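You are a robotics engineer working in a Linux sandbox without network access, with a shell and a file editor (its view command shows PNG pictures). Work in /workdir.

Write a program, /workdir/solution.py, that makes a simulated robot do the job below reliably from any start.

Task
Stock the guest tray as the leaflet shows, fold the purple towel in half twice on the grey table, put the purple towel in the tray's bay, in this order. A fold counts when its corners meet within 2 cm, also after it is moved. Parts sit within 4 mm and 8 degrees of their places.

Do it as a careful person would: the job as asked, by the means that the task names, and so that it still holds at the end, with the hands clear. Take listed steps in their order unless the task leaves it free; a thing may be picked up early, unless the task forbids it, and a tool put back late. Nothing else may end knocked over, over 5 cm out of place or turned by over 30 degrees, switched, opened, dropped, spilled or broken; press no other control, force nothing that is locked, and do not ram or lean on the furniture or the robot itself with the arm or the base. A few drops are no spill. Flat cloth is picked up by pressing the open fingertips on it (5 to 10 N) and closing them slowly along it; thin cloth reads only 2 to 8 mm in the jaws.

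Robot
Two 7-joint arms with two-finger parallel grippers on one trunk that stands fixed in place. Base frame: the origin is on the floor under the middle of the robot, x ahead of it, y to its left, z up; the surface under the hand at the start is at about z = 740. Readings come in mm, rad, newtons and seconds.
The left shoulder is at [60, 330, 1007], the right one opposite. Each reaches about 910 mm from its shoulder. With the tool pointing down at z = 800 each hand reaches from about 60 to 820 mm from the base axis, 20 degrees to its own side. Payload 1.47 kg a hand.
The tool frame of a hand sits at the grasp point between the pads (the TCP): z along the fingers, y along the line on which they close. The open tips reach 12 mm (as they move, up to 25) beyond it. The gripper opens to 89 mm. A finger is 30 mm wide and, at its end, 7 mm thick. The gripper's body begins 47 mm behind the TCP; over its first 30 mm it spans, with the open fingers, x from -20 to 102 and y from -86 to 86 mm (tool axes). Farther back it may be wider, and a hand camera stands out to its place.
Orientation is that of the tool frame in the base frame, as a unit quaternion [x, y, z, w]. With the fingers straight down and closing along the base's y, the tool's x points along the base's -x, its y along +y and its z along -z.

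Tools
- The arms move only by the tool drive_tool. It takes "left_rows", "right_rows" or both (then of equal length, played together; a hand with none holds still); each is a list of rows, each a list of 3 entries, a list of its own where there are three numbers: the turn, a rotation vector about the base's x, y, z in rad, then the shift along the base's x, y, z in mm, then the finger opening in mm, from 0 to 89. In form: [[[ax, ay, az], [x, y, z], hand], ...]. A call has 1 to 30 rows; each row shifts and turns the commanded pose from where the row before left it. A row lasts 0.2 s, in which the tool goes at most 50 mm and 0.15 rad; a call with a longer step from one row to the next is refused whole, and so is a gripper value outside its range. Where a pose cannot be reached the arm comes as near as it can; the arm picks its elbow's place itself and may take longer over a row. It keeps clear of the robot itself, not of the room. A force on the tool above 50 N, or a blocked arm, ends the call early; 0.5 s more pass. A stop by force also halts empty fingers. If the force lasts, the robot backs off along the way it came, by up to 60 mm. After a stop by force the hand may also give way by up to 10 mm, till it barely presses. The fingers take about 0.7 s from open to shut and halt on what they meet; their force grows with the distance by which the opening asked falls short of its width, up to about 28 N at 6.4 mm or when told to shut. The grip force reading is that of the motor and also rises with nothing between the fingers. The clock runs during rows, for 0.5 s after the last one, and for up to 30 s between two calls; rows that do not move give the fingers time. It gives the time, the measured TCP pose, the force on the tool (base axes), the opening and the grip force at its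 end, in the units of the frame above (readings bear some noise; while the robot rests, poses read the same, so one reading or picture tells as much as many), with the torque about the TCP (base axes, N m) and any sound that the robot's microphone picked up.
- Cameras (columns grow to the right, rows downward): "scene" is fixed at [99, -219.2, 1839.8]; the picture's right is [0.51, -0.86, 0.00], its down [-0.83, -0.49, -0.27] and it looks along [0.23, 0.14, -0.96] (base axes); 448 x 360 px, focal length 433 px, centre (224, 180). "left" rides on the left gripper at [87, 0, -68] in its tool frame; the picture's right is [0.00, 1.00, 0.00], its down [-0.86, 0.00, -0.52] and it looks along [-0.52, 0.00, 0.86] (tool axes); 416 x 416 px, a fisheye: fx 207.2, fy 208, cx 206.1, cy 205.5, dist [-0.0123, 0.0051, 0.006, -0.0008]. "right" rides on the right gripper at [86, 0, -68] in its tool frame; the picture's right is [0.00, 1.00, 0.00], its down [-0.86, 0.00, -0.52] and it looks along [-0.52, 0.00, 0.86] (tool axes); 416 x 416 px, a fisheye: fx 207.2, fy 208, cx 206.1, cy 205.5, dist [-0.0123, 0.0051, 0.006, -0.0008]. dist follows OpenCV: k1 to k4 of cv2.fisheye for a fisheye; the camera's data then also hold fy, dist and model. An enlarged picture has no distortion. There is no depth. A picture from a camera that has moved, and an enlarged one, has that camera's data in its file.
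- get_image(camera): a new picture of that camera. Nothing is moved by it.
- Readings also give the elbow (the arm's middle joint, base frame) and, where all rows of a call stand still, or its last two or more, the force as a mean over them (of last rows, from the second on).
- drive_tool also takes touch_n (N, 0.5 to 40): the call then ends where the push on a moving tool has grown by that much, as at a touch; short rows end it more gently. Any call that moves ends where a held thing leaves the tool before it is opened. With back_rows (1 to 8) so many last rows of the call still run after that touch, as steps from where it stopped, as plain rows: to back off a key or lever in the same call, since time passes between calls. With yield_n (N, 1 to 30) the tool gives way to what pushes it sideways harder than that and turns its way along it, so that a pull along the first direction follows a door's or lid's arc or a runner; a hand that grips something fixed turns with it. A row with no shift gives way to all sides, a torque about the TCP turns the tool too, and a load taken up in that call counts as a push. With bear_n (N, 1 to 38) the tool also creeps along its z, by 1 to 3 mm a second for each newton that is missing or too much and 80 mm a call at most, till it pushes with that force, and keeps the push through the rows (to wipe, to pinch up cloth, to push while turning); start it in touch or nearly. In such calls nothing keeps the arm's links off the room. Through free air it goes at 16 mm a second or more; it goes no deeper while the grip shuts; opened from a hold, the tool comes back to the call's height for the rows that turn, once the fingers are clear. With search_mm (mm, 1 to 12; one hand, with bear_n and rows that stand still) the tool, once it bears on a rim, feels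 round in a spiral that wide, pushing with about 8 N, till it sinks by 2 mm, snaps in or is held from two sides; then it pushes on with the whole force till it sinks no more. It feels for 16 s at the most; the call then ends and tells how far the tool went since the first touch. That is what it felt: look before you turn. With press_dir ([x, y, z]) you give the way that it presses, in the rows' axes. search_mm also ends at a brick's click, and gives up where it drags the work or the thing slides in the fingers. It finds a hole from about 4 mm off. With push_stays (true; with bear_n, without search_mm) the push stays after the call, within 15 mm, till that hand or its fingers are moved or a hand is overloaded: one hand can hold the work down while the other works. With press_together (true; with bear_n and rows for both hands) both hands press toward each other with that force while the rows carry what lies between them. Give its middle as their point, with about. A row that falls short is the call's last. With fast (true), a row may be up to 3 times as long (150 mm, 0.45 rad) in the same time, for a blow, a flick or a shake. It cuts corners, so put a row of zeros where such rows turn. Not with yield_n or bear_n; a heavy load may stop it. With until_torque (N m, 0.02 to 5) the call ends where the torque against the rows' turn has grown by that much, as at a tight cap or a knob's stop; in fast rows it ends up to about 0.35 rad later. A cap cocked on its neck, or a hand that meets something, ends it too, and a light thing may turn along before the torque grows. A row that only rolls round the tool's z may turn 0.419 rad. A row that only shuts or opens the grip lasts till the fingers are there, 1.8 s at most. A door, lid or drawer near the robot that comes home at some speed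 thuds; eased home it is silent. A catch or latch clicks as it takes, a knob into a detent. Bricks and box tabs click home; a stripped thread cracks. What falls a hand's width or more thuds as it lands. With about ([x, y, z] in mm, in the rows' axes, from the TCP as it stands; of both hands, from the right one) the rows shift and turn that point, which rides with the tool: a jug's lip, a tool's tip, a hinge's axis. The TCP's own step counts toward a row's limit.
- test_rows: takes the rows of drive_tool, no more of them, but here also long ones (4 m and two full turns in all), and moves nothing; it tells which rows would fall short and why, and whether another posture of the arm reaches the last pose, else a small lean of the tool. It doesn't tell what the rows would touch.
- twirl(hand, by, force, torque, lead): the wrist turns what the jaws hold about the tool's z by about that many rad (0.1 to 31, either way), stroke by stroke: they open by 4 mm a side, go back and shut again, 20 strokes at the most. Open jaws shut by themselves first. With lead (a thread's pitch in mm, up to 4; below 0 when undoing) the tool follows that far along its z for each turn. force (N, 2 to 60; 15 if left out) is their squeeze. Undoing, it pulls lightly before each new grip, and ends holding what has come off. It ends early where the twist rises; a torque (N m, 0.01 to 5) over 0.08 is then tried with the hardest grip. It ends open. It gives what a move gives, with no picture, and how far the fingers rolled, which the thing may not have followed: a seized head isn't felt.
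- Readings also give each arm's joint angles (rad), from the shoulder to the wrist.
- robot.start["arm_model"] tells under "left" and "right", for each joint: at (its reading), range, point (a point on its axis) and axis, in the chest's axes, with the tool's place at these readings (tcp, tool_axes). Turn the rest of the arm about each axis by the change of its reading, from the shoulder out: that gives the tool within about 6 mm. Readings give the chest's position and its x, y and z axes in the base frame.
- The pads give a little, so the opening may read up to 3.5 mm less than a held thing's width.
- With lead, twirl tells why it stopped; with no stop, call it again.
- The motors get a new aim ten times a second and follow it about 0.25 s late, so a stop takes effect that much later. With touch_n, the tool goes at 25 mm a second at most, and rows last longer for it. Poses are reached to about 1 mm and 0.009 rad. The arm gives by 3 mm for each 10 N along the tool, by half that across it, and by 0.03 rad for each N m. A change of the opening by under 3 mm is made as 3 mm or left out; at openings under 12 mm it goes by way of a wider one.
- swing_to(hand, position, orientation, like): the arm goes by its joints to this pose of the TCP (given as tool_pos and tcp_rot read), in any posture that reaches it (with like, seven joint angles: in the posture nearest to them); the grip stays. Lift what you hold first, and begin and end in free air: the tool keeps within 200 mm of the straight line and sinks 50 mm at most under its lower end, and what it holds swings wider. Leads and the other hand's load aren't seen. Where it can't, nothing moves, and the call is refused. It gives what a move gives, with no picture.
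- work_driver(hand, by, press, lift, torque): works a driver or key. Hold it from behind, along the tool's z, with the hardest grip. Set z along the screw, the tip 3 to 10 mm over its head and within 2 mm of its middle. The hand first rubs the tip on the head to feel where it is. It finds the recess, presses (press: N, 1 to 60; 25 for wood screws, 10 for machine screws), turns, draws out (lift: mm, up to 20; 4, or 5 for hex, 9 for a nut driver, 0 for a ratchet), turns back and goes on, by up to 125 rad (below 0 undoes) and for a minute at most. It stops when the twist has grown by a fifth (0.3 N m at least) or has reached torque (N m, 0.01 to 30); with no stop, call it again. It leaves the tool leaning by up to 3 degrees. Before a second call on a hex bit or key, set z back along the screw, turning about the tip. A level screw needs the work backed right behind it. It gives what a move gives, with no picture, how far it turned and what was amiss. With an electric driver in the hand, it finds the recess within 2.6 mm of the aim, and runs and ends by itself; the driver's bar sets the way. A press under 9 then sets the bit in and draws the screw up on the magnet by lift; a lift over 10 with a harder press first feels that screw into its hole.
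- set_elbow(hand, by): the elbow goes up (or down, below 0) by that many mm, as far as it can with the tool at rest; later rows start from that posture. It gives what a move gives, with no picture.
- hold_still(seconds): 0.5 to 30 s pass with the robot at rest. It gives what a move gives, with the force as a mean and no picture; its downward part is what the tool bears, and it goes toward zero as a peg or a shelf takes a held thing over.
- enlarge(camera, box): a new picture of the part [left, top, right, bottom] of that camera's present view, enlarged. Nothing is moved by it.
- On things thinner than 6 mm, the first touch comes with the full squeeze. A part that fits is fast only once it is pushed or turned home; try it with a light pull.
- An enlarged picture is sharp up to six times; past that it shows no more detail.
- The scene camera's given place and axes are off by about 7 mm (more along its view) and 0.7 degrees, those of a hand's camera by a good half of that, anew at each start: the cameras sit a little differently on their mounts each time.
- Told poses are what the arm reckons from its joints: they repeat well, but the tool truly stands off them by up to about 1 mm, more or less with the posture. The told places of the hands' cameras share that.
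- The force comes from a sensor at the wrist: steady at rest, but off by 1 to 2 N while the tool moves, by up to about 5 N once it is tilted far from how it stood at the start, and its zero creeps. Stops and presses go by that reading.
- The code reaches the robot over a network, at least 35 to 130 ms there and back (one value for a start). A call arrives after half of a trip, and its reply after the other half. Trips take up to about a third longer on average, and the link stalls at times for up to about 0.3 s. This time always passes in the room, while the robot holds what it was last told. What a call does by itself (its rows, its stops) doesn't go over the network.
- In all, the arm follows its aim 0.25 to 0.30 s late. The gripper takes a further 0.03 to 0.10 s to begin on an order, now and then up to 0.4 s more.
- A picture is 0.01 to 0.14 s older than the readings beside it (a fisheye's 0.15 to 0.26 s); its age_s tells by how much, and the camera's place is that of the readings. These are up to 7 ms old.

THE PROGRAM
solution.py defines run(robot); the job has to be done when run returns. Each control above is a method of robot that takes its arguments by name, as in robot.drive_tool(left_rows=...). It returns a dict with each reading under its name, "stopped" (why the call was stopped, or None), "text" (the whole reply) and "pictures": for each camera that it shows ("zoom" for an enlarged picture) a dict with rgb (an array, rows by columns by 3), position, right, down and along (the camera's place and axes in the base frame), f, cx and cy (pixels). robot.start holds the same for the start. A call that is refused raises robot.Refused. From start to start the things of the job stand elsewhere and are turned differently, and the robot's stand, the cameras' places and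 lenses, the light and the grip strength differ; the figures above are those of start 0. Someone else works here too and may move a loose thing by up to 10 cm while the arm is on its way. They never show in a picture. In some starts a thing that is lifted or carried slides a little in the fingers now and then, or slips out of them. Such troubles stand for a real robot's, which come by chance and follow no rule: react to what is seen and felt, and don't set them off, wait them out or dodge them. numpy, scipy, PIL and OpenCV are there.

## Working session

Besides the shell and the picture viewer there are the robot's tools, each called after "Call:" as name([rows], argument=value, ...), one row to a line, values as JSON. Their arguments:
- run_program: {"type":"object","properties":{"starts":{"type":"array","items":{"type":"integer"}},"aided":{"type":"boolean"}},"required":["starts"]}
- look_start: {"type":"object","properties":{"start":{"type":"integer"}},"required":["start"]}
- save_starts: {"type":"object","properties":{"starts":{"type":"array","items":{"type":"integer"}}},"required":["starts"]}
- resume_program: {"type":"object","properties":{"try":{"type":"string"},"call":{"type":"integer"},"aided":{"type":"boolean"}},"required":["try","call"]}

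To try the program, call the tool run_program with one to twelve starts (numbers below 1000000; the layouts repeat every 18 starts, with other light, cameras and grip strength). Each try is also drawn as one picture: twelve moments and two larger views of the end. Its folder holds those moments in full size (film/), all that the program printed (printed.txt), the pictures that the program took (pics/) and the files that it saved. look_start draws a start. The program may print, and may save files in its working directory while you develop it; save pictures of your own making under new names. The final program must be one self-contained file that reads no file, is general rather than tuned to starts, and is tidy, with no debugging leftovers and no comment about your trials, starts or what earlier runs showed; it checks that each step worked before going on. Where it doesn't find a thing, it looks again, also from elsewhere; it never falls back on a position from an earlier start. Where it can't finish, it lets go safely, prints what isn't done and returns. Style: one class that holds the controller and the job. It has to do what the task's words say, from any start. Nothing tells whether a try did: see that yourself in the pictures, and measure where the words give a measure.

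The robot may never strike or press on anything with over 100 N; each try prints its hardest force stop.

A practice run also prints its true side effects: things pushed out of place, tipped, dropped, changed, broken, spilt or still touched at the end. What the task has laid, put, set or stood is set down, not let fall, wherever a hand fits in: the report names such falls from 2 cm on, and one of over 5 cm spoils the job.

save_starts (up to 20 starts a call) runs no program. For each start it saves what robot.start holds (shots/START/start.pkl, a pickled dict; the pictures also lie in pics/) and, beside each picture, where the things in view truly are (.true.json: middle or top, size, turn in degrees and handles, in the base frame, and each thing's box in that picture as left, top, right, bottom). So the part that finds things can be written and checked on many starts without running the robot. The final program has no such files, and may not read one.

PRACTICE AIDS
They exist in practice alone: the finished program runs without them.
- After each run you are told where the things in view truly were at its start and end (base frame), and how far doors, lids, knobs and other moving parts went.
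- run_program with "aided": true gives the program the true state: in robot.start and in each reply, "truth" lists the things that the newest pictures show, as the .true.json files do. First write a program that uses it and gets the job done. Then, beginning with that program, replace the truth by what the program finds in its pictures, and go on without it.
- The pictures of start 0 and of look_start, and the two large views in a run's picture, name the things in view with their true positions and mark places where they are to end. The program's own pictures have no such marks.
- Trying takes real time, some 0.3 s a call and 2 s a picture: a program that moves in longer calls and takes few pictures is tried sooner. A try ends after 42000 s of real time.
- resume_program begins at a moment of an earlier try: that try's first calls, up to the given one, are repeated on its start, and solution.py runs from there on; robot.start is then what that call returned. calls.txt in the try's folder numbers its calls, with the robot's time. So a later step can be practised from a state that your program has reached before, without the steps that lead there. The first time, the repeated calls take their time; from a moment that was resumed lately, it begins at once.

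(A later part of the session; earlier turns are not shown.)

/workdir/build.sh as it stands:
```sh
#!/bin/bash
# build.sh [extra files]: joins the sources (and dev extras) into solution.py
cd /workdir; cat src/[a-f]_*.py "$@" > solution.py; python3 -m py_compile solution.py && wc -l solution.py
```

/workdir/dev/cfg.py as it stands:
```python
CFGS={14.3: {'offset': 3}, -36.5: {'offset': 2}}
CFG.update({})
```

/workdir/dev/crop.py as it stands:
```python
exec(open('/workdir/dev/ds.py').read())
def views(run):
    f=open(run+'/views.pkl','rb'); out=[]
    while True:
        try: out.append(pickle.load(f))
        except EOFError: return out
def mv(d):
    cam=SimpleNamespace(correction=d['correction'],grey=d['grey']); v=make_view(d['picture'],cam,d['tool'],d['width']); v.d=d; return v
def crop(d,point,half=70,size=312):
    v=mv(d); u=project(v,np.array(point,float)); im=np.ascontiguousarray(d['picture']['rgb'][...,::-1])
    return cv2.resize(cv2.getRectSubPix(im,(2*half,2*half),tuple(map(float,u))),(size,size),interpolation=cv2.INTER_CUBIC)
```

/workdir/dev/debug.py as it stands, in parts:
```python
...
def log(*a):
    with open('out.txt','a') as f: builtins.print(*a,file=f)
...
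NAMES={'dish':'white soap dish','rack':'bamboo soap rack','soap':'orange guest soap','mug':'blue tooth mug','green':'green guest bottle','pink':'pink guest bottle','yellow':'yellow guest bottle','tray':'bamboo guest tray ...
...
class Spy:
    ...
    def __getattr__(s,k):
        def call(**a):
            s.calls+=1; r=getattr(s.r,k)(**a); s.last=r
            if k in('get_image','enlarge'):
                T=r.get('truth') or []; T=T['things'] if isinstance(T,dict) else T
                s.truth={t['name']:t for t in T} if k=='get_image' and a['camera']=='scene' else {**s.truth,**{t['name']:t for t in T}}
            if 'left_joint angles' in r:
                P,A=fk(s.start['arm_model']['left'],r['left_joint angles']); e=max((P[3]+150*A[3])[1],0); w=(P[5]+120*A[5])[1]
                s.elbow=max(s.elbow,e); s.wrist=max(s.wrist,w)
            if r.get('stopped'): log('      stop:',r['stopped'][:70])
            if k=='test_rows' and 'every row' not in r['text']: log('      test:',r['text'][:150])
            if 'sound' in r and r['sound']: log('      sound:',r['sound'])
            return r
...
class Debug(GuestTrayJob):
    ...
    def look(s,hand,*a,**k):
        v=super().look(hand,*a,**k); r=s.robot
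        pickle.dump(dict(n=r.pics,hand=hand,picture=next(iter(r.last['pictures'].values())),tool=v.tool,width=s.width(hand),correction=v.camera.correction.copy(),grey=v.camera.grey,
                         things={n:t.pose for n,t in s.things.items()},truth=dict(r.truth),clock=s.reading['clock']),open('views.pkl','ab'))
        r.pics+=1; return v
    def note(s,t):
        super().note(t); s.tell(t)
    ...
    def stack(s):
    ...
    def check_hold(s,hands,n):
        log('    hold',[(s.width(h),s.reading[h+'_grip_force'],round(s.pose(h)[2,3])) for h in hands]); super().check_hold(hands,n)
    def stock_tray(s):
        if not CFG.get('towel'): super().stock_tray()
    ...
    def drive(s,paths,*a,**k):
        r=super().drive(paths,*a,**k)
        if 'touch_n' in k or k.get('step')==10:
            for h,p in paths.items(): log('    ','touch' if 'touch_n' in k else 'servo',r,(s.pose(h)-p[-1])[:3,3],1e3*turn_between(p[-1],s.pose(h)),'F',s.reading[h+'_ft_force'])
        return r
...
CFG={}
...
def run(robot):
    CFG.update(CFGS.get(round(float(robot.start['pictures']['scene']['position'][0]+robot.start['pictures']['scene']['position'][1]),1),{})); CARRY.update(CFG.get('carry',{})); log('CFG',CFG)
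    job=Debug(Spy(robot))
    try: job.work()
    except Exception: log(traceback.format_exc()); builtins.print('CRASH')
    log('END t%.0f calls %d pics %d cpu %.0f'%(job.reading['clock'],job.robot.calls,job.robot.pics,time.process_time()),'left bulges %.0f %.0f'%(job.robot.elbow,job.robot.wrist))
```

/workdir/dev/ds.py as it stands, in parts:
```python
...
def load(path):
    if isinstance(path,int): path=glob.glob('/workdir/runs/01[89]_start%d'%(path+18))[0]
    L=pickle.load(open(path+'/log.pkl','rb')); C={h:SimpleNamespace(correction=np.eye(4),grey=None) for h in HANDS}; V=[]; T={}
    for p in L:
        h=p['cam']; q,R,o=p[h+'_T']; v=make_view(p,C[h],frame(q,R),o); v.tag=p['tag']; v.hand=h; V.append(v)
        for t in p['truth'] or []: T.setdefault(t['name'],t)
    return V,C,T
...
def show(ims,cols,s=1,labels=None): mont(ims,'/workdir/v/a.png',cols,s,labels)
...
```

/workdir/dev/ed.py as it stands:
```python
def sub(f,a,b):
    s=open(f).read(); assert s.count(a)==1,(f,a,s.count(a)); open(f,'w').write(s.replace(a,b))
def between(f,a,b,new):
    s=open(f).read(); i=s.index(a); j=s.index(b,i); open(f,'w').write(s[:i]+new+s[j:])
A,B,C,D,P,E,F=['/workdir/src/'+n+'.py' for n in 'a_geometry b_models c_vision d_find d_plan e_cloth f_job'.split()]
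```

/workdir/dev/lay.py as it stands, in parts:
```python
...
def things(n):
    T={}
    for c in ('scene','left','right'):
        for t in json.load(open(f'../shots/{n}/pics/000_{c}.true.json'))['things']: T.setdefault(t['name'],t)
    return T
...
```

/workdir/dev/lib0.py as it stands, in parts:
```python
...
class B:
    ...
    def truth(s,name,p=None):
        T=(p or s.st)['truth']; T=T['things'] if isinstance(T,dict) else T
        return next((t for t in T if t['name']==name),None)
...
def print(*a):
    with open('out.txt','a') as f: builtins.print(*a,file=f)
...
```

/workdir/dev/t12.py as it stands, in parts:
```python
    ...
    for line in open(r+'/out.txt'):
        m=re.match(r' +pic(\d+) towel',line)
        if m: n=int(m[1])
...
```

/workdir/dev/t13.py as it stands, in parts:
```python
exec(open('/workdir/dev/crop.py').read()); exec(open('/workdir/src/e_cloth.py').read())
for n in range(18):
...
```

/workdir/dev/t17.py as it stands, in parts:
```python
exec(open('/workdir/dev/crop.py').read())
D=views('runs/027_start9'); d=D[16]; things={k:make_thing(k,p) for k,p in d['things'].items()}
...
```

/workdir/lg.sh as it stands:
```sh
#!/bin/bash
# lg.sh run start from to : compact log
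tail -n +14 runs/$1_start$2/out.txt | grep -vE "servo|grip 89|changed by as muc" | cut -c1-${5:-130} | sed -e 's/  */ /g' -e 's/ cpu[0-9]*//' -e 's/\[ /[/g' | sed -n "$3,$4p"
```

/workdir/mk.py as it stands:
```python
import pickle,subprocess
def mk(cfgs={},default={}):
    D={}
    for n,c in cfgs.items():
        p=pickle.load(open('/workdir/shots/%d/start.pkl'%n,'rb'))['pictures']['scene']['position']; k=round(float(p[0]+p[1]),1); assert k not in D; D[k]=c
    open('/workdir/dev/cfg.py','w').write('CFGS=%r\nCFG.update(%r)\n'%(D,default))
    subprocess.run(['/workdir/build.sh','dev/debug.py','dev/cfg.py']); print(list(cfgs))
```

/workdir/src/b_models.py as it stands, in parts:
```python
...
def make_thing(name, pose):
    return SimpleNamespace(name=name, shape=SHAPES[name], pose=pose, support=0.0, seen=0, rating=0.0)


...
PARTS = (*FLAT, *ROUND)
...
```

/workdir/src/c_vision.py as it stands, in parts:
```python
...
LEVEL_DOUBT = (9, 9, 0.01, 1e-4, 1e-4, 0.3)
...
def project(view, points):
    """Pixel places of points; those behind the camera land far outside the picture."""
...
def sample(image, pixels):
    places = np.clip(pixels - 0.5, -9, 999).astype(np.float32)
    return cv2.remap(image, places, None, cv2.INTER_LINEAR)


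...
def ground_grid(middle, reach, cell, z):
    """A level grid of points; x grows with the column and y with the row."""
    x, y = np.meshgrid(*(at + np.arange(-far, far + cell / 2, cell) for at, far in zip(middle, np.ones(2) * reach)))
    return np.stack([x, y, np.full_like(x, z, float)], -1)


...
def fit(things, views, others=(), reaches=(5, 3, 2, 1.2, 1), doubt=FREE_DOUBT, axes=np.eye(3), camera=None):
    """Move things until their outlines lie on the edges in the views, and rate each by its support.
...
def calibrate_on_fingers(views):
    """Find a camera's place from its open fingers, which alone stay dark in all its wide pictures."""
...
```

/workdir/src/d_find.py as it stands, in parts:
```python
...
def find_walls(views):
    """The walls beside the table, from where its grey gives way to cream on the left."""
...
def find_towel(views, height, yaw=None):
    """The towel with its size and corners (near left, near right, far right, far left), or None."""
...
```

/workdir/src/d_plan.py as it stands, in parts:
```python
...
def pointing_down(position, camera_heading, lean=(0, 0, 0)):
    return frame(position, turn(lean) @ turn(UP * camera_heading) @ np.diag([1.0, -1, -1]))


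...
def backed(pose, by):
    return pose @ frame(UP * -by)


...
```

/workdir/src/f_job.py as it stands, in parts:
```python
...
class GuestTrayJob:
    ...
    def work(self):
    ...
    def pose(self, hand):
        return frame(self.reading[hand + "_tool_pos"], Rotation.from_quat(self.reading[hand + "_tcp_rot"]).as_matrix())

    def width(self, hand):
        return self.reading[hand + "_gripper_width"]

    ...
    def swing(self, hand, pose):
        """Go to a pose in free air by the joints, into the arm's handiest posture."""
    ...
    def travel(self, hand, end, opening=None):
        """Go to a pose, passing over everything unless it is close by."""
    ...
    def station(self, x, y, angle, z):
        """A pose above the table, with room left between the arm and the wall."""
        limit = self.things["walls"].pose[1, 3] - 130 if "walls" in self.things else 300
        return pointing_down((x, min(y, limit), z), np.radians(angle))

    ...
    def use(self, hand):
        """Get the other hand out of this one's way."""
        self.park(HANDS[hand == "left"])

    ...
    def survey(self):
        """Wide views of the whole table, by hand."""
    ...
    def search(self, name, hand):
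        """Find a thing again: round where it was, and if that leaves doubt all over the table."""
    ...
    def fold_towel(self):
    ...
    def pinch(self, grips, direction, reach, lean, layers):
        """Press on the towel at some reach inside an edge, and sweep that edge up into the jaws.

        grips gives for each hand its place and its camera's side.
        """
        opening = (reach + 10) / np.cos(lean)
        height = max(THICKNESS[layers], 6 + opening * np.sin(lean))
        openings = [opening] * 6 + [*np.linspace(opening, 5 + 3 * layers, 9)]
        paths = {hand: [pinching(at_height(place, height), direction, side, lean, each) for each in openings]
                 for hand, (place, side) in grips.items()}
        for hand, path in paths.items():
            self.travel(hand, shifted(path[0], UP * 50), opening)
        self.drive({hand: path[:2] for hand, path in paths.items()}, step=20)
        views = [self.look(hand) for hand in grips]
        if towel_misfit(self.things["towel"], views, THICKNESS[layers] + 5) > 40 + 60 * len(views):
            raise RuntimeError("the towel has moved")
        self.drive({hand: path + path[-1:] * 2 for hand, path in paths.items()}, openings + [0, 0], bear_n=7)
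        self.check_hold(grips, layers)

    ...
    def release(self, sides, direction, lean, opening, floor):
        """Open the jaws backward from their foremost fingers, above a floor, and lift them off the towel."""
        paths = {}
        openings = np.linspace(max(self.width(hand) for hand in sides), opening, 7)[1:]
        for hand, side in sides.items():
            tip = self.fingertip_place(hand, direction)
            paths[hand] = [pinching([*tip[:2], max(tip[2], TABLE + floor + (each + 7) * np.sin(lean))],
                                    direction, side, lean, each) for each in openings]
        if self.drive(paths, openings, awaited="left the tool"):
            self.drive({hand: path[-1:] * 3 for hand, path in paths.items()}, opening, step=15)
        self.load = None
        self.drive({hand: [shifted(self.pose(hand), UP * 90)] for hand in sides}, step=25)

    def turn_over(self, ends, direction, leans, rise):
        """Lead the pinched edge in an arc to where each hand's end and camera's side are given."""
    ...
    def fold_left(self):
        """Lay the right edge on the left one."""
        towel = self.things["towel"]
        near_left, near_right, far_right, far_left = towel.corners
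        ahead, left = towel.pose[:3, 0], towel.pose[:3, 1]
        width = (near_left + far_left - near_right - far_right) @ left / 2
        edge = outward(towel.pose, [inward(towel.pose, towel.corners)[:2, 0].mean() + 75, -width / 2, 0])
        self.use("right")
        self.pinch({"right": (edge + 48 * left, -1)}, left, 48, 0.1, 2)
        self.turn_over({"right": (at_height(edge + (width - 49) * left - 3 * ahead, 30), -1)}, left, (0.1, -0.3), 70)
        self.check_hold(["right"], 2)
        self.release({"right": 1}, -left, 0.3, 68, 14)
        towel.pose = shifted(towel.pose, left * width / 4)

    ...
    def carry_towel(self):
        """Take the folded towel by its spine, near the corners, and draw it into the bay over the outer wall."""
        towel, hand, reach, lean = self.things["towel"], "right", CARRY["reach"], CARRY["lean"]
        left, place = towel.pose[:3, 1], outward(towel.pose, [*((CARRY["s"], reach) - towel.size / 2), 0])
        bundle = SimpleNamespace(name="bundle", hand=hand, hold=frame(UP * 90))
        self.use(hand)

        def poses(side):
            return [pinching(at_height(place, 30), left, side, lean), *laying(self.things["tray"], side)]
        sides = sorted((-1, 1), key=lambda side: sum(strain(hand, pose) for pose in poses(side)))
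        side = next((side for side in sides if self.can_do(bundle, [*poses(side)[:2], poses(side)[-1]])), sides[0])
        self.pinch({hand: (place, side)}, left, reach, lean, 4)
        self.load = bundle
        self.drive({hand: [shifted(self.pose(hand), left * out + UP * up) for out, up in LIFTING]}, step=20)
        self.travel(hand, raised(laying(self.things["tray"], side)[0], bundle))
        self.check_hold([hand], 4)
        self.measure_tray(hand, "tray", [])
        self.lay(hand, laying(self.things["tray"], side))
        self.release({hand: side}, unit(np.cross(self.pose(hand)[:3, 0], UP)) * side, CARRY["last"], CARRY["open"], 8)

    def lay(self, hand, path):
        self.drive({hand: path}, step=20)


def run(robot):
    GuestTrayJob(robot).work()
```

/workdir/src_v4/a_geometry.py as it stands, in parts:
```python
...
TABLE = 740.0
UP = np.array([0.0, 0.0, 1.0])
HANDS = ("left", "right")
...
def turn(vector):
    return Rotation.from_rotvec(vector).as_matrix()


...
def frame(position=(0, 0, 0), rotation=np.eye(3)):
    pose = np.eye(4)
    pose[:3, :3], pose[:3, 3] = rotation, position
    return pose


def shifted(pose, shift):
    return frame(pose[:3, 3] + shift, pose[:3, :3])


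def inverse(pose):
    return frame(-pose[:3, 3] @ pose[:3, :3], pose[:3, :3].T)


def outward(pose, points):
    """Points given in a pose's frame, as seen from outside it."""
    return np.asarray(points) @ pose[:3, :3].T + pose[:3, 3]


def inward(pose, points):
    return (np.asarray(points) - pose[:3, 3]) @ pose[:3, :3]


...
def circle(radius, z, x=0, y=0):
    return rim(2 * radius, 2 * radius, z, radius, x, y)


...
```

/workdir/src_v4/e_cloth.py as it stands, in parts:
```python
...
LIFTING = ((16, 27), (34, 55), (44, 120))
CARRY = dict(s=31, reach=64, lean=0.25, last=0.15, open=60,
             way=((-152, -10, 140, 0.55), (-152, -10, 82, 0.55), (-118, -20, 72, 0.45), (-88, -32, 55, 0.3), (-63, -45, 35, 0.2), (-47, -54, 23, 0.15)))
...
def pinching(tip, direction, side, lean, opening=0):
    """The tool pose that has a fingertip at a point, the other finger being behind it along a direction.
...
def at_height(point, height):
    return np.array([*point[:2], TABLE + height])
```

```bash
cd /workdir && ./lg.sh 027 2 1 900 190 | awk '/^fold_towel/{f=1} f' | head -40; c=$(grep "fold_left" runs/027_start2/out.txt | head -1 | sed 's/.* c\([0-9]*\) .*/\1/'); sed -n "$((c-2)),$((c+12))p" runs/027_start2/calls.txt | cut -c1-150
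```

```text
fold_towel [t492 c261]
 look_at_towel [t492 c261]
 swing left [t498 c263]
 pic75 towel [409.2 -87.7 740. ] yaw -0 r0.97 size [348.1 246.2] err [[2, 0], [1, 2], [3, 1], [-4, 0]]
 arrange_towel [t504 c267]
 fold_near [t504 c267]
 pinch 35 0 1 [t504 c267]
 stretch 63
 hold [(4.4, 27.4, 768), (4.4, 27.9, 768)]
 hold [(4.4, 27.6, 776), (4.4, 28.0, 777)]
 release 47 7 [t522 c274]
 look_at_towel [t526 c276]
 pic79 towel [309.1 -82.7 740. ] yaw -1 r0.97 size [141.8 252.7] c0 err [4. 10.9] HALF left [3. 11. 8.] right [-6. 12. 9.] top 18
 fold_left [t531 c280]
 pinch 48 2 [t535 c281]
 stretch 0
 hold [(8.4, 27.8, 770)]
 hold [(8.0, 28.0, 792)]
 release 68 14 [t548 c286]
 look_at_towel [t551 c288]
 swing left [t556 c290]
 pic82 towel [320.1 -9.1 740. ] yaw 1 r0.92 size [174. 130.9] c0 err [1. 27.7] 0, 0, 3 3, 10, 5 3, 26, 5 7, 26,23 top 39 SPREAD 28 at [237. 26.] 1deg
stow_towel [t561 c294]
 carry_towel [t561 c294]
 pinch 64 4 [t565 c296]
 stretch 10
 hold [(16.8, 26.3, 775)]
 hold [(15.2, 22.6, 1009)]
 pic84 tray [406.2 -381.8 740. ] yaw 179 r0.72 err [0.2 1.2] tilt 0/0 yaw 0.5
 release 60 8 [t593 c305]
 inspect [t596 c307]
 pic87 tray [406.3 -382.5 740. ] yaw 179 r0.73 err [0.3 0.5] tilt 0/0 yaw 0.3
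 search soap right [t606 c313]
 pic90 soap [320.5 -292.1 785.5] yaw -2 r0.55 err [0.5 0.9 0.5] tilt 4/0 yaw -2.3
 inspect soap r0.27 [3.6 0.7 3.7]
 inspect yellow r0.68 [1.3 0.3 0.3]
 inspect pink r0.60 [1. 0.2 1.4]
 inspect green r0.55 [0.7 0.1 0.4]
 inspect mug r0.62 [0.7 0.7 1.4]
 pic90 towel [476.5 -377.6 740. ] yaw 5 r0.84 size [138.2 168.4] c0 err [-90. -8.3] 0, 0,10 4, 8,13 0, 23,14 13, 24,28 top 52 SPREAD 28 at [495. -294.] -81deg BAY mid [-64. 
278 530.8 s drive_tool
279 530.9 s get_image
280 531.0 s get_image
281 534.6 s drive_tool
282 539.2 s drive_tool
283 540.7 s drive_tool
284 540.8 s get_image
285 544.8 s drive_tool
286 547.6 s drive_tool
287 549.5 s drive_tool
288 550.9 s drive_tool
289 555.3 s drive_tool
290 556.1 s drive_tool
291 557.4 s swing_to
292 560.9 s drive_tool
```

```bash
cd /workdir && python3 - <<'X'
exec(open('/workdir/dev/ed.py').read())
sub('dev/debug.py',"""    try: job.work()
""","""    try:
        if 'state' in CFG:
            import base64; S=pickle.loads(base64.b64decode(CFG['state'])); job.things={n:make_thing(n,p) for n,p in S['things'].items()}; job.brink=S['brink']
            for h in HANDS: job.cameras[h].correction,job.cameras[h].grey=S[h]
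            job.seats={n:inverse(S['things']['tray'])@S['things'][n] for n in PARTS}; job.seated=set(PARTS)
            for name in CFG['steps']: getattr(job,name)()
        else: job.work()
""")
sub('dev/debug.py',"""    CFG.update(CFGS.get(round(float(robot.start['pictures']['scene']['position'][0]+robot.start['pictures']['scene']['position'][1]),1),{})); CARRY.update(CFG.get('carry',{})); log('CFG',CFG)""",
"""    if 'state' not in CFG: CFG.update(CFGS.get(round(float(robot.start['pictures']['scene']['position'][0]+robot.start['pictures']['scene']['position'][1]),1),{}))
    CARRY.update(CFG.get('carry',{})); FOLD.update(CFG.get('fold',{})); log('CFG',{k:v for k,v in CFG.items() if k!='state'})""")
sub('dev/debug.py',"            if 'left_joint angles' in r:","            if 'left_joint angles' in r and 'arm_model' in s.start:")
sub('dev/debug.py',"    def stock_tray(s):","""    def peek(s,tag,h='right'):
        if not CFG.get('watch'): return
        s.look(h); T=s.robot.truth['purple towel']; tr=s.things['towel'].pose; t=inward(tr,backed(s.pose(h),-25)[:3,3]); c=inward(tr,T['own_corners'])[[0,3,2,1]]
        log('    PEEK %-7s w%4.1f tips %4d%4d%4d |'%(tag,s.width(h),*t),' |'.join('%4d%4d%4d'%tuple(x.round()) for x in c),'| mid',inward(tr,T['centre']).round(),'top %d'%(T['top_z']-740))
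    def pinch(s,grips,*a):
        if a[-1]>1: s.peek('before')
        super().pinch(grips,*a)
        if a[-1]>1: s.peek('pinched')
    def release(s,sides,*a):
        if len(sides)==1 and s.load is None: s.peek('turned')
        w=len(sides)==1 and s.load is None; super().release(sides,*a)
        if w: s.peek('free')
    def stock_tray(s):""")
sub('src/e_cloth.py',"CARRY = dict(","FOLD = dict(reach=48, lean=0.1, short=49, height=30, back=0.3, rise=70, open=68, floor=14, s=75, ahead=-3)\nCARRY = dict(")
between(F,"        edge = outward(towel.pose, [inward","        towel.pose = shifted(towel.pose, left * width / 4)",'''        edge = outward(towel.pose, [inward(towel.pose, towel.corners)[:2, 0].mean() + FOLD["s"], -width / 2, 0])
        self.use("right")
        self.pinch({"right": (edge + FOLD["reach"] * left, -1)}, left, FOLD["reach"], FOLD["lean"], 2)
        self.turn_over({"right": (at_height(edge + (width - FOLD["short"]) * left + FOLD["ahead"] * ahead, FOLD["height"]), -1)}, left, (FOLD["lean"], -FOLD["back"]), FOLD["rise"])
        self.check_hold(["right"], 2)
        self.release({"right": 1}, -left, FOLD["back"], FOLD["open"], FOLD["floor"])
''')
open('mk.py','a').write('''
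def res(run,before,steps,**cfg):
    """dev build that goes on from the last call before a traced step of an earlier try"""
    import re,base64
    L=open('/workdir/runs/%s/out.txt'%run).read().split('\\n'); i=[k for k,l in enumerate(L) if l.strip().startswith(before)][0]
    call=int(re.search(r' c(\\d+) ',L[i]).group(1)); n=[int(re.search(r'pic(\\d+)',l).group(1)) for l in L[:i] if re.search(r'pic\\d',l)][-1]
    f=open('/workdir/runs/%s/views.pkl'%run,'rb'); D=[pickle.load(f) for _ in range(n+2)]
    S=dict(things=D[-1]['things'],brink=230 if D[-1]['things']['leaflet'][0,3]<640 else 280,**{d['hand']:(d['correction'],d['grey']) for d in D})
    cfg=dict(cfg,steps=steps,towel=1,state=base64.b64encode(pickle.dumps(S,2)).decode())
    open('/workdir/dev/cfg.py','w').write('CFGS={}\\nCFG.update(%r)\\n'%cfg)
    subprocess.run(['/workdir/build.sh','dev/debug.py','dev/cfg.py'],stdout=subprocess.DEVNULL); print('call',call)
''')
X
python3 -c "from mk import *; res('027_start2','fold_left',['look_at_towel','fold_left','look_at_towel'],watch=1)"
```

```text
call 280
```

Call:
resume_program(try="027_start2", call=280, aided=true)

```text
start 2: the program ran to its end; ended at 565 s after 22 calls; force stops 0; side effects: none; picture: runs/028_start2/film.png
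truly, at the start (base frame, mm): bamboo guest tray middle [414.0, -373.0, 752.0], turned 180.0 degrees; white soap dish middle [302.0, 369.0, 758.0], turned 134.0 degrees; bamboo soap rack middle [401.0, 270.0, 753.0], turned -91.0 degrees; orange guest soap middle [308.0, 262.0, 762.0], turned -1.0 degrees; blue tooth mug middle [412.0, 176.0, 790.0], turned -144.0 degrees; green guest bottle middle [282.0, 205.0, 790.0], turned -107.0 degrees; pink guest bottle middle [285.0, 107.0, 790.0], turned 176.0 degrees; yellow guest bottle middle [333.0, 108.0, 790.0], turned 13.0 degrees; purple towel middle [410.0, -89.0, 743.0], its own corners [[235.0, 36.0, 743.0], [236.0, -212.0, 743.0], [579.0, -209.0, 743.0], [584.0, 32.0, 744.0]], 100% lying open; grey table top [645.0, -70.0, 740.0], turned -90.0 degrees; tray's bay top [468.0, -374.0, 747.0], turned 180.0 degrees; toiletries board middle [353.0, 236.0, 744.0], turned -91.0 degrees; guest tray leaflet middle [712.0, -99.0, 873.0], turned -90.0 degrees
truly, at the end (base frame, mm): bamboo guest tray middle [406.0, -383.0, 752.0], turned 179.0 degrees; white soap dish middle [320.0, -296.0, 768.0], turned -1.0 degrees; bamboo soap rack middle [319.0, -296.0, 767.0], turned 179.0 degrees; orange guest soap middle [320.0, -293.0, 785.0], turned 0.0 degrees; blue tooth mug middle [319.0, -376.0, 788.0], turned 151.0 degrees; green guest bottle middle [353.0, -445.0, 788.0], turned 173.0 degrees; pink guest bottle middle [318.0, -484.0, 788.0], turned 91.0 degrees; yellow guest bottle middle [282.0, -444.0, 788.0], turned -71.0 degrees; purple towel middle [321.0, -17.0, 753.0], its own corners [[237.0, 31.0, 743.0], [247.0, 40.0, 763.0], [242.0, 47.0, 751.0], [241.0, 41.0, 746.0]], 27% lying open; grey table top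 [645.0, -70.0, 740.0], turned -90.0 degrees; tray's bay top [460.0, -383.0, 747.0], turned 179.0 degrees; toiletries board middle [353.0, 236.0, 744.0], turned -91.0 degrees; guest tray leaflet middle [712.0, -99.0, 873.0], turned -90.0 degrees
```

```bash
cd /workdir; d=$(ls -d runs/* | tail -1); echo $d; cat $d/out.txt | cut -c1-190
```

```text
runs/028_start2
CFG {'watch': 1, 'steps': ['look_at_towel', 'fold_left', 'look_at_towel'], 'towel': 1}
look_at_towel  [t531 c0 cpu2]
    pic1 towel [309.2 -83.1 740. ] yaw -1 r0.97 size [141.7 253. ] c0 err [ 4.1 11.1] HALF left [ 3. 11.  8.] right [-6. 12.  9.] top 18
fold_left  [t534 c4 cpu2]
 pinch 48 2 [t538 c5 cpu2]
    PEEK before  w88.8 tips   32-104 170 |  -74 115   3 | -71 126  11 | -68-121  12 | -62-132   3 | mid [13. -2.  6.] top 18
    stretch 0
    hold [(8.8, 28.5, 771)]
    PEEK pinched w 8.8 tips    7 -80   5 |  -75 110   3 | -71 121  11 | -47-115  31 | -25-111  18 | mid [15.  0.  8.] top 41
    hold [(8.4, 27.6, 790)]
 release 68 14 [t551 c12 cpu2]
    PEEK turned  w 8.4 tips    0  75  26 |  -74 112   3 | -71 123  11 | -63 113  54 | -35  61  55 | mid [10. 61. 16.] top 60
    PEEK free    w67.6 tips    0 101 111 |  -75 112   3 | -71 122   6 | -70 128  11 | -65 122  23 | mid [10. 66. 13.] top 35
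look_at_towel  [t554 c16 cpu2]
 swing left [t560 c18 cpu2]
    pic8 towel [320.6 -16.3 740. ] yaw 1 r0.93 size [170.2 127.1] c0 err [ 2.3 14.8]   0,  0, 3   3, 10, 6   4, 16,11   9,  9,23 top 35 SPREAD 17 at [237.  31.] -0deg
END t565 calls 22 pics 9 cpu 3 left bulges 360 503
```

```bash
cd /workdir && cat > dev/t18.py <<'E'
exec(open('/workdir/dev/crop.py').read())
import re
rows=[]
for run in sorted(glob.glob('runs/02[5-7]_start*')):
    L=open(run+'/out.txt').read().split('\n'); i=[k for k,l in enumerate(L) if l.startswith('fold_left') or l.startswith(' fold_left')]
    if not i: continue
    pic=lambda l:int(re.search(r'pic(\d+)',l).group(1))
    a=[pic(l) for l in L[:i[0]] if 'towel [' in l and ' pic' in l][-1]; b=[pic(l) for l in L[i[0]:] if 'SPREAD' in l]
    if not b: continue
    D=views(run); R=D[a+1]['things']['towel']; c,e=[inward(R,D[k]['truth']['purple towel']['own_corners'])[[0,3,2,1]] for k in (a,b[0])]
    W=(c[0,1]+c[1,1]-c[2,1]-c[3,1])/2
    hold=[l for l in L[i[0]:] if 'hold' in l][0]
    print(run[5:].replace('_start',':'),'slide',(e[0]-c[0])[:2].round(),'c1-c0',(e[3]-e[0]).round(),'c2-c0',(e[2]-e[0])[1].round(),'c1 abs %.0f'%(e[3,1]),'W %.0f'%W,'mid %.0f'%((c[:,1]).mean()),re.search(r'\((.*?),',hold).group(1))
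E
OMP_NUM_THREADS=1 python3 dev/t18.py | sed 's/\.//g; s/  */ /g; s/\[ /[/g'
```

```text
025:1 slide [0 -3] c1-c0 [8 2 23] c2-c0 120 c1 abs 117 W 246 mid -0 83
025:10 slide [-1 -3] c1-c0 [6 3 23] c2-c0 120 c1 abs 116 W 248 mid -2 94
025:11 slide [-1 -4] c1-c0 [11 8 24] c2-c0 160 c1 abs 118 W 247 mid -5 107
025:12 slide [0 -3] c1-c0 [9 5 24] c2-c0 140 c1 abs 118 W 247 mid -3 112
025:13 slide [-0 -4] c1-c0 [7 3 24] c2-c0 140 c1 abs 116 W 248 mid -3 112
025:14 slide [0 -2] c1-c0 [7 -7 25] c2-c0 70 c1 abs 108 W 246 mid -3 84
025:15 slide [-4 1] c1-c0 [-4 -5 20] c2-c0 70 c1 abs 111 W 238 mid -3 99
025:16 slide [0 -4] c1-c0 [7 21 19] c2-c0 260 c1 abs 133 W 247 mid -3 104
025:17 slide [0 -3] c1-c0 [6 1 24] c2-c0 120 c1 abs 114 W 247 mid -4 120
025:2 slide [-1 -4] c1-c0 [9 8 24] c2-c0 160 c1 abs 120 W 248 mid -4 76
025:3 slide [-1 -3] c1-c0 [6 3 23] c2-c0 90 c1 abs 117 W 247 mid -1 115
025:8 slide [-1 -2] c1-c0 [8 -4 25] c2-c0 90 c1 abs 112 W 246 mid -1 89
026:10 slide [0 -3] c1-c0 [11 4 27] c2-c0 70 c1 abs 116 W 247 mid -3 90
026:107 slide [-1 -3] c1-c0 [11 5 21] c2-c0 150 c1 abs 118 W 246 mid -2 87
026:12 slide [0 -2] c1-c0 [6 1 25] c2-c0 90 c1 abs 115 W 247 mid -2 76
026:125 slide [-1 -5] c1-c0 [1 -8 24] c2-c0 80 c1 abs 106 W 247 mid -1 94
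026:13 slide [1 -2] c1-c0 [7 1 24] c2-c0 120 c1 abs 114 W 247 mid -4 109
026:14 slide [0 -2] c1-c0 [3 -8 24] c2-c0 50 c1 abs 108 W 246 mid -2 124
026:17 slide [0 -4] c1-c0 [6 -1 24] c2-c0 100 c1 abs 112 W 247 mid -3 104
026:3 slide [-1 -3] c1-c0 [8 -3 25] c2-c0 00 c1 abs 110 W 246 mid -2 80
026:35 slide [0 -3] c1-c0 [8 -1 25] c2-c0 80 c1 abs 113 W 248 mid -2 92
026:53 slide [-1 -2] c1-c0 [14 5 21] c2-c0 140 c1 abs 119 W 247 mid -4 88
026:71 slide [0 -3] c1-c0 [4 -1 23] c2-c0 120 c1 abs 113 W 247 mid -2 88
026:89 slide [0 -3] c1-c0 [6 1 24] c2-c0 120 c1 abs 114 W 247 mid -4 117
027:10 slide [0 -3] c1-c0 [3 -3 24] c2-c0 40 c1 abs 111 W 246 mid -2 86
027:11 slide [0 -1] c1-c0 [1 14 20] c2-c0 190 c1 abs 129 W 247 mid -4 107
027:2 slide [-1 -8] c1-c0 [7 27 20] c2-c0 270 c1 abs 135 W 247 mid -3 84
027:3 slide [-0 -1] c1-c0 [4 -0 24] c2-c0 130 c1 abs 115 W 246 mid -3 99
027:8 slide [0 -3] c1-c0 [1 -4 25] c2-c0 -00 c1 abs 111 W 246 mid -1 89
```

```bash
cd /workdir && python3 - <<'X'
exec(open('/workdir/dev/ed.py').read())
sub(F,"openings = [opening] * 6 + [*np.linspace(opening, 5 + 3 * layers, 9)]","openings = [opening] * 7 + [*np.arange(opening - 3.4, 5 + 3 * layers, -3.4)]")
sub(F,"openings + [0, 0], bear_n=7)","openings + [0, 0], bear_n=CARRY['bear'] if layers == 4 else 7)")
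sub(F,"openings = np.linspace(max(self.width(hand) for hand in sides), opening, 7)[1:]","openings = np.arange(opening, max(self.width(hand) for hand in sides) + 3, -3.4)[::-1]")
sub(E,"CARRY = dict(","CARRY = dict(bear=7, ")
sub('dev/debug.py',"    def stock_tray(s):","""    def final(s):
        s.travel('right',s.station(*np.clip(s.things['tray'].pose[:2,3],(340,-520),(480,0)),0,935),89); s.look('right'); log('FINAL',s.stack())
    def stock_tray(s):""")
X
cat > cv.sh <<'E'
#!/bin/bash
# cv.sh run 'carry dict' : build a resumed carry trial
cd /workdir; python3 -c "from mk import *; res('$1','stow_towel',['look_at_towel','carry_towel','final'],watch=1,carry=dict($2))"
E
cat > last.sh <<'E'
#!/bin/bash
# last.sh n : key lines of the last n tries
cd /workdir; for d in $(ls -d runs/* | tail -$1); do echo "== $d $(head -1 $d/out.txt | sed "s/.*\]//; s/'towel': 1//; s/[' {}]//g")$(head -1 $d/out.txt | grep -o "'\(carry\|fold\)': {[^}]*}" | sed "s/[' ]//g")"; grep -E "${2:-PEEK|lay|FINAL|TROUBLE|Error}" $d/out.txt | sed 's/\.\([] ]\)/\1/g; s/  */ /g; s/ at \[.*deg//; s/PEEK //; s/, */,/g; s/\[ /[/g'; done
E
chmod +x cv.sh last.sh; ./cv.sh 027_start10 "lean=0.25"
```

```text
call 285
```

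Call:
resume_program(try="027_start10", call=285, aided=true)

```text
start 10: the program ran to its end; ended at 603 s after 33 calls; force stops 0; side effects: none; picture: runs/029_start10/film.png
truly, at the start (base frame, mm): bamboo guest tray middle [416.0, -436.0, 752.0], turned 75.0 degrees; white soap dish middle [344.0, 412.0, 758.0], turned -80.0 degrees; bamboo soap rack middle [437.0, 260.0, 750.0], turned -82.0 degrees; orange guest soap middle [324.0, 309.0, 762.0], turned -34.0 degrees; blue tooth mug middle [384.0, 145.0, 790.0], turned -79.0 degrees; green guest bottle middle [327.0, 207.0, 790.0], turned 3.0 degrees; pink guest bottle middle [409.0, 363.0, 790.0], turned -84.0 degrees; yellow guest bottle middle [288.0, 143.0, 790.0], turned 59.0 degrees; purple towel middle [436.0, -33.0, 744.0], its own corners [[269.0, 100.0, 743.0], [257.0, -147.0, 743.0], [598.0, -162.0, 749.0], [613.0, 79.0, 756.0]], 100% lying open; grey table top [645.0, -70.0, 740.0], turned -90.0 degrees; tray's bay top [402.0, -489.0, 747.0], turned 75.0 degrees; guest tray leaflet middle [695.0, -173.0, 873.0], turned -90.0 degrees; toiletries board middle [350.0, 260.0, 744.0], turned -90.0 degrees
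truly, at the end (base frame, mm): bamboo guest tray middle [412.0, -444.0, 752.0], turned 75.0 degrees; white soap dish middle [517.0, -383.0, 768.0], turned -105.0 degrees; bamboo soap rack middle [517.0, -382.0, 767.0], turned -105.0 degrees; orange guest soap middle [515.0, -380.0, 785.0], turned -105.0 degrees; blue tooth mug middle [440.0, -362.0, 788.0], turned -139.0 degrees; green guest bottle middle [367.0, -378.0, 788.0], turned -107.0 degrees; pink guest bottle middle [337.0, -333.0, 788.0], turned -90.0 degrees; yellow guest bottle middle [385.0, -308.0, 788.0], turned 0.0 degrees; purple towel middle [406.0, -509.0, 767.0], its own corners [[451.0, -582.0, 750.0], [455.0, -566.0, 771.0], [456.0, -581.0, 762.0], [452.0, -584.0, 756.0]], 21% lying open; grey table top [645.0, -70.0, 740.0], turned -90.0 degrees; tray's bay top [398.0, -497.0, 747.0], turned 75.0 degrees; toiletries board middle [350.0, 260.0, 744.0], turned -90.0 degrees; guest tray leaflet middle [696.0, -173.0, 873.0], turned -90.0 degrees
```

```bash
cd /workdir && ./cv.sh 027_start10 "lean=0.17"
```

```text
call 285
```

Call:
resume_program(try="027_start10", call=285, aided=true)

```text
start 10: the program ran to its end; ended at 603 s after 33 calls; force stops 0; side effects: none; picture: runs/030_start10/film.png
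truly, at the start (base frame, mm): bamboo guest tray middle [416.0, -436.0, 752.0], turned 75.0 degrees; white soap dish middle [344.0, 412.0, 758.0], turned -80.0 degrees; bamboo soap rack middle [437.0, 260.0, 750.0], turned -82.0 degrees; orange guest soap middle [324.0, 309.0, 762.0], turned -34.0 degrees; blue tooth mug middle [384.0, 145.0, 790.0], turned -79.0 degrees; green guest bottle middle [327.0, 207.0, 790.0], turned 3.0 degrees; pink guest bottle middle [409.0, 363.0, 790.0], turned -84.0 degrees; yellow guest bottle middle [288.0, 143.0, 790.0], turned 59.0 degrees; purple towel middle [436.0, -33.0, 744.0], its own corners [[269.0, 100.0, 743.0], [257.0, -147.0, 743.0], [598.0, -162.0, 749.0], [613.0, 79.0, 756.0]], 100% lying open; grey table top [645.0, -70.0, 740.0], turned -90.0 degrees; tray's bay top [402.0, -489.0, 747.0], turned 75.0 degrees; guest tray leaflet middle [695.0, -173.0, 873.0], turned -90.0 degrees; toiletries board middle [350.0, 260.0, 744.0], turned -90.0 degrees
truly, at the end (base frame, mm): bamboo guest tray middle [412.0, -444.0, 752.0], turned 75.0 degrees; white soap dish middle [517.0, -383.0, 768.0], turned -105.0 degrees; bamboo soap rack middle [517.0, -382.0, 767.0], turned -105.0 degrees; orange guest soap middle [515.0, -380.0, 785.0], turned -105.0 degrees; blue tooth mug middle [440.0, -362.0, 788.0], turned -139.0 degrees; green guest bottle middle [367.0, -378.0, 788.0], turned -107.0 degrees; pink guest bottle middle [337.0, -333.0, 788.0], turned -90.0 degrees; yellow guest bottle middle [385.0, -308.0, 788.0], turned 0.0 degrees; purple towel middle [410.0, -512.0, 766.0], its own corners [[454.0, -596.0, 763.0], [457.0, -571.0, 772.0], [454.0, -585.0, 762.0], [444.0, -581.0, 756.0]], 22% lying open; grey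 table top [645.0, -70.0, 740.0], turned -90.0 degrees; tray's bay top [398.0, -497.0, 747.0], turned 75.0 degrees; toiletries board middle [350.0, 260.0, 744.0], turned -90.0 degrees; guest tray leaflet middle [696.0, -173.0, 873.0], turned -90.0 degrees
```

```bash
cd /workdir && ./cv.sh 027_start10 "lean=0.1"
```

```text
call 285
```

Call:
resume_program(try="027_start10", call=285, aided=true)

```text
start 10: the program ran to its end; ended at 603 s after 33 calls; force stops 0; side effects: none; picture: runs/031_start10/film.png
truly, at the start (base frame, mm): bamboo guest tray middle [416.0, -436.0, 752.0], turned 75.0 degrees; white soap dish middle [344.0, 412.0, 758.0], turned -80.0 degrees; bamboo soap rack middle [437.0, 260.0, 750.0], turned -82.0 degrees; orange guest soap middle [324.0, 309.0, 762.0], turned -34.0 degrees; blue tooth mug middle [384.0, 145.0, 790.0], turned -79.0 degrees; green guest bottle middle [327.0, 207.0, 790.0], turned 3.0 degrees; pink guest bottle middle [409.0, 363.0, 790.0], turned -84.0 degrees; yellow guest bottle middle [288.0, 143.0, 790.0], turned 59.0 degrees; purple towel middle [436.0, -33.0, 744.0], its own corners [[269.0, 100.0, 743.0], [257.0, -147.0, 743.0], [598.0, -162.0, 749.0], [613.0, 79.0, 756.0]], 100% lying open; grey table top [645.0, -70.0, 740.0], turned -90.0 degrees; tray's bay top [402.0, -489.0, 747.0], turned 75.0 degrees; guest tray leaflet middle [695.0, -173.0, 873.0], turned -90.0 degrees; toiletries board middle [350.0, 260.0, 744.0], turned -90.0 degrees
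truly, at the end (base frame, mm): bamboo guest tray middle [412.0, -444.0, 752.0], turned 75.0 degrees; white soap dish middle [517.0, -383.0, 768.0], turned -105.0 degrees; bamboo soap rack middle [517.0, -382.0, 767.0], turned -105.0 degrees; orange guest soap middle [515.0, -380.0, 785.0], turned -105.0 degrees; blue tooth mug middle [440.0, -362.0, 788.0], turned -139.0 degrees; green guest bottle middle [367.0, -378.0, 788.0], turned -107.0 degrees; pink guest bottle middle [337.0, -333.0, 788.0], turned -90.0 degrees; yellow guest bottle middle [385.0, -308.0, 788.0], turned 0.0 degrees; purple towel middle [411.0, -510.0, 766.0], its own corners [[452.0, -595.0, 750.0], [458.0, -571.0, 773.0], [459.0, -583.0, 762.0], [454.0, -588.0, 756.0]], 21% lying open; grey table top [645.0, -70.0, 740.0], turned -90.0 degrees; toiletries board middle [350.0, 260.0, 744.0], turned -90.0 degrees; guest tray leaflet middle [696.0, -173.0, 873.0], turned -90.0 degrees
```

```bash
cd /workdir; ./last.sh 3
```

```text
== runs/029_start10 ,carry:{lean:0.25}
 before w88.9 tips 21-104 169 | -84 55 3 | -83 62 8 | -84 59 15 | -81 52 27 | mid [-2 1 12] top 34
 pinched w16.0 tips -53 -2 11 | -82 59 3 | -81 66 9 | -84 61 16 | -77 49 33 | mid [-3 10 14] top 45
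 lay w14 tips -151 -10 139 | -148 -41 53 |-159 -35 60 |-169 -35 70 |-181 -21 87 | mid [-130 14 101]
 lay w14 tips -152 -9 81 | -149 -38 26 |-189 -12 7 |-195 -12 17 |-195 -8 38 | mid [-125 20 52]
 lay w14 tips -117 -20 72 | -149 -37 26 |-173 -22 19 |-177 -25 29 |-171 -21 46 | mid [-106 16 48]
 lay w14 tips -87 -31 53 | -136 -47 10 |-151 -42 29 |-150 -46 35 |-140 -42 44 | mid [-88 9 39]
 lay w14 tips -63 -46 34 | -129 -61 10 |-132 -62 16 |-131 -64 22 |-120 -59 31 | mid [-74 -4 30]
 lay w14 tips -47 -52 24 | -120 -69 10 |-121 -69 16 |-119 -72 23 |-102 -66 37 | mid [-64 -11 28]
FINAL 0,0,10 -1,1,16 -4,-2,22 1,-16,31 top 61 SPREAD 18 BAY mid [-64 -9 27] c0 [-123 -72 10] turn -5
== runs/030_start10 ,carry:{lean:0.17}
 before w88.9 tips 21-104 169 | -83 55 3 | -82 62 8 | -83 59 15 | -80 52 27 | mid [-1 1 12] top 34
 pinched w16.4 tips -52 -4 12 | -81 58 3 | -80 66 11 | -82 60 18 | -76 47 34 | mid [-5 10 15] top 48
 lay w14 tips -152 -10 139 | -169 -51 33 |-167 -31 58 |-173 -31 66 |-186 -19 88 | mid [-131 11 98]
 lay w14 tips -151 -9 80 | -172 -43 15 |-158 -31 29 |-194 -15 14 |-198 -10 40 | mid [-125 14 52]
 lay w14 tips -118 -20 72 | -171 -44 26 |-154 -28 33 |-186 -18 37 |-175 -18 64 | mid [-106 11 46]
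 lay w14 tips -87 -32 53 | -162 -48 39 |-145 -31 38 |-155 -44 44 |-142 -43 50 | mid [-89 7 37]
 lay w14 tips -63 -44 34 | -140 -69 32 |-129 -52 26 |-132 -65 31 |-119 -63 35 | mid [-76 -6 30]
 lay w14 tips -47 -54 24 | -136 -77 23 |-122 -63 17 |-122 -72 22 |-105 -71 34 | mid [-67 -13 26]
FINAL 0,0,23 15,-9,16 4,-10,22 7,-24,32 top 62 SPREAD 25 BAY mid [-66 -14 26] c0 [-136 -78 23] turn -9
== runs/031_start10 ,carry:{lean:0.1}
 before w88.9 tips 21-104 169 | -83 55 3 | -82 62 8 | -83 59 15 | -80 52 27 | mid [-1 1 12] top 34
 pinched w14.8 tips -52 -5 13 | -79 58 3 | -78 65 10 | -81 60 17 | -73 46 35 | mid [-3 8 15] top 47
 lay w13 tips -152 -10 139 | -171 -46 28 |-176 -37 56 |-180 -33 69 |-186 -16 88 | mid [-131 8 97]
 lay w13 tips -152 -9 81 | -175 -34 7 |-176 -31 16 |-205 -13 22 |-204 -2 47 | mid [-126 10 51]
 lay w13 tips -117 -20 71 | -177 -31 14 |-178 -27 21 |-179 -27 30 |-176 -19 52 | mid [-106 8 44]
 lay w13 tips -88 -32 53 | -165 -43 30 |-163 -42 36 |-158 -44 43 |-147 -38 50 | mid [-89 3 36]
 lay w13 tips -62 -44 35 | -140 -66 30 |-136 -66 33 |-129 -68 36 |-120 -60 40 | mid [-74 -7 29]
 lay w13 tips -47 -53 24 | -136 -74 10 |-129 -74 16 |-122 -75 22 |-107 -69 36 | mid [-65 -15 26]
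FINAL 0,0,10 0,-7,16 -1,-13,22 4,-24,33 top 63 SPREAD 25 BAY mid [-64 -14 26] c0 [-135 -76 10] turn -9
```

```bash
cd /workdir && cat > dev/t19.py <<'E'
exec(open('/workdir/dev/crop.py').read())
def top(d,pose,z=30,reach=(130,130),cell=0.8):
    v=mv(d); g=ground_grid((-40,0),reach,cell,z); im=sample(v.rgb,project(v,outward(pose,g)))
    im=np.clip(im*300,0,255).astype('u1')[...,::-1].copy()
    for x in range(-150,60,50):
        for y in range(-100,101,50): cv2.circle(im,(int((x+40+reach[0])/cell),int((y+reach[1])/cell)),1,(0,255,255),-1)
    return im
if __name__=='__main__':
    ims=[]
    for r in sys.argv[1:]:
        r,*k=r.split(':'); d=views('runs/'+r)[int(k[0]) if k else -1]; ims.append(top(d,d['things']['tray']))
    show(ims,4)
E
OMP_NUM_THREADS=1 python3 dev/t19.py 029_start10 030_start10 031_start10 027_start11
```

```text
(no output)
```

View /workdir/v/a.png

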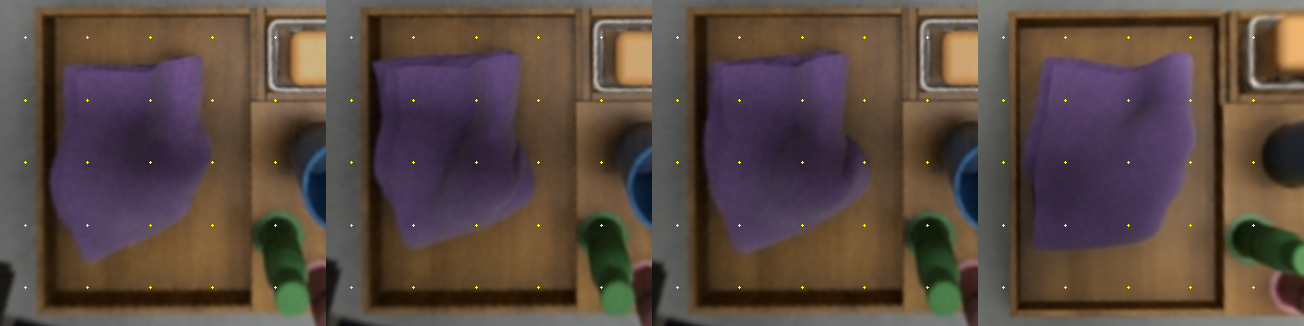

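```bash
cd /workdir && python3 - <<'X'
exec(open('/workdir/dev/ed.py').read())
sub(F,'''CARRY["last"], CARRY["open"], 8)
''','''CARRY["last"], CARRY["open"], 8)
        self.smooth(hand, side)

    def smooth(self, hand, side):
        """Press flat the ridge that the pinch has left in the towel."""
        tray = self.things["tray"].pose
        for place in CARRY["pats"]:
            tool = pinching(outward(tray, [*place, CARRY["low"]]), -tray[:3, 0], side, 0, 20)
            self.drive({hand: [shifted(tool, UP * 50)]}, 20)
            self.drive({hand: [tool] * 3 + [shifted(tool, UP * 50)]}, step=8)
''')
sub(E,"CARRY = dict(","CARRY = dict(pats=((-34, -55), (-34, -15)), low=31, ")
sub('dev/debug.py',"    def stock_tray(s):","""    def smooth(s,h,side):
        s.look(h); log('LAID ',s.stack()); super().smooth(h,side); s.look(h); log('PATTED',s.stack())
    def quick(s):
        T=s.robot.start['truth']; T={t['name']:t for t in (T['things'] if isinstance(T,dict) else T)}
        s.swing("right", pointing_down((400, -380, 1000), 0)); s.swing("left", pointing_down((400, 290, 1000), -np.pi / 2)); s.note(find_walls([s.look("left")]))
        views=s.survey(); T.update(s.robot.truth)
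        for h in HANDS: calibrate_on_fingers(views[h])
        for n in('tray','board'): s.things[n]=make_thing(n,frame([*T[NAMES[n]]['centre'][:2],TABLE],turn(UP*np.radians(T[NAMES[n]]['yaw']))))
        s.things['leaflet']=make_thing('leaflet',frame(np.r_[T[NAMES['leaflet']]['centre'][:2],TABLE]-[96.5,0,0])); s.brink=T['grey table']['top'][0]-415
        fit([s.things['tray']],views['right'],[],(3,2,1.5,1),LEVEL_DOUBT,camera=s.cameras['right'])
        s.note(find_towel(views['left']+views['right'],6)); s.fold_towel(); s.carry_towel(); s.final()
    def stock_tray(s):""")
sub('dev/debug.py',"        else: job.work()","        elif CFG.get('towel'): job.quick()\n        else: job.work()")
sub('dev/debug.py',"""        if a[-1]>1: s.peek('before')
""","")
X
cat > b1.py <<'E'
from mk import mk
W=((-152,-10,140,.55),(-152,-10,82,.55),(-118,-20,72,.45),(-88,-32,55,.3),(-63,-45,35,.2),(-47,-54,23,.15))
W2=((-152,-10,135,.55),(-152,-10,77,.55),(-118,-20,68,.45),(-88,-32,52,.3),(-63,-45,35,.2),(-45,-54,23,.15),(-61,-54,23,.15))
P2=((-48,-55),(-48,-15))
V=[dict(reach=64,lean=.25),dict(reach=64,lean=.33),dict(reach=70,lean=.25,way=W2,pats=P2),dict(reach=70,lean=.33,way=W2,pats=P2)]
S=[0,3,8,10, 11,1,2,12, 13,14,17,35]
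order=[0,1,2,3, 3,0,1,2, 0,1,2,3]
mk({s:dict(towel=1,watch=1,carry=V[k]) for s,k in zip(S,order)})
E
python3 b1.py
```

```text
1739 solution.py
[0, 3, 8, 10, 11, 1, 2, 12, 13, 14, 17, 35]
```

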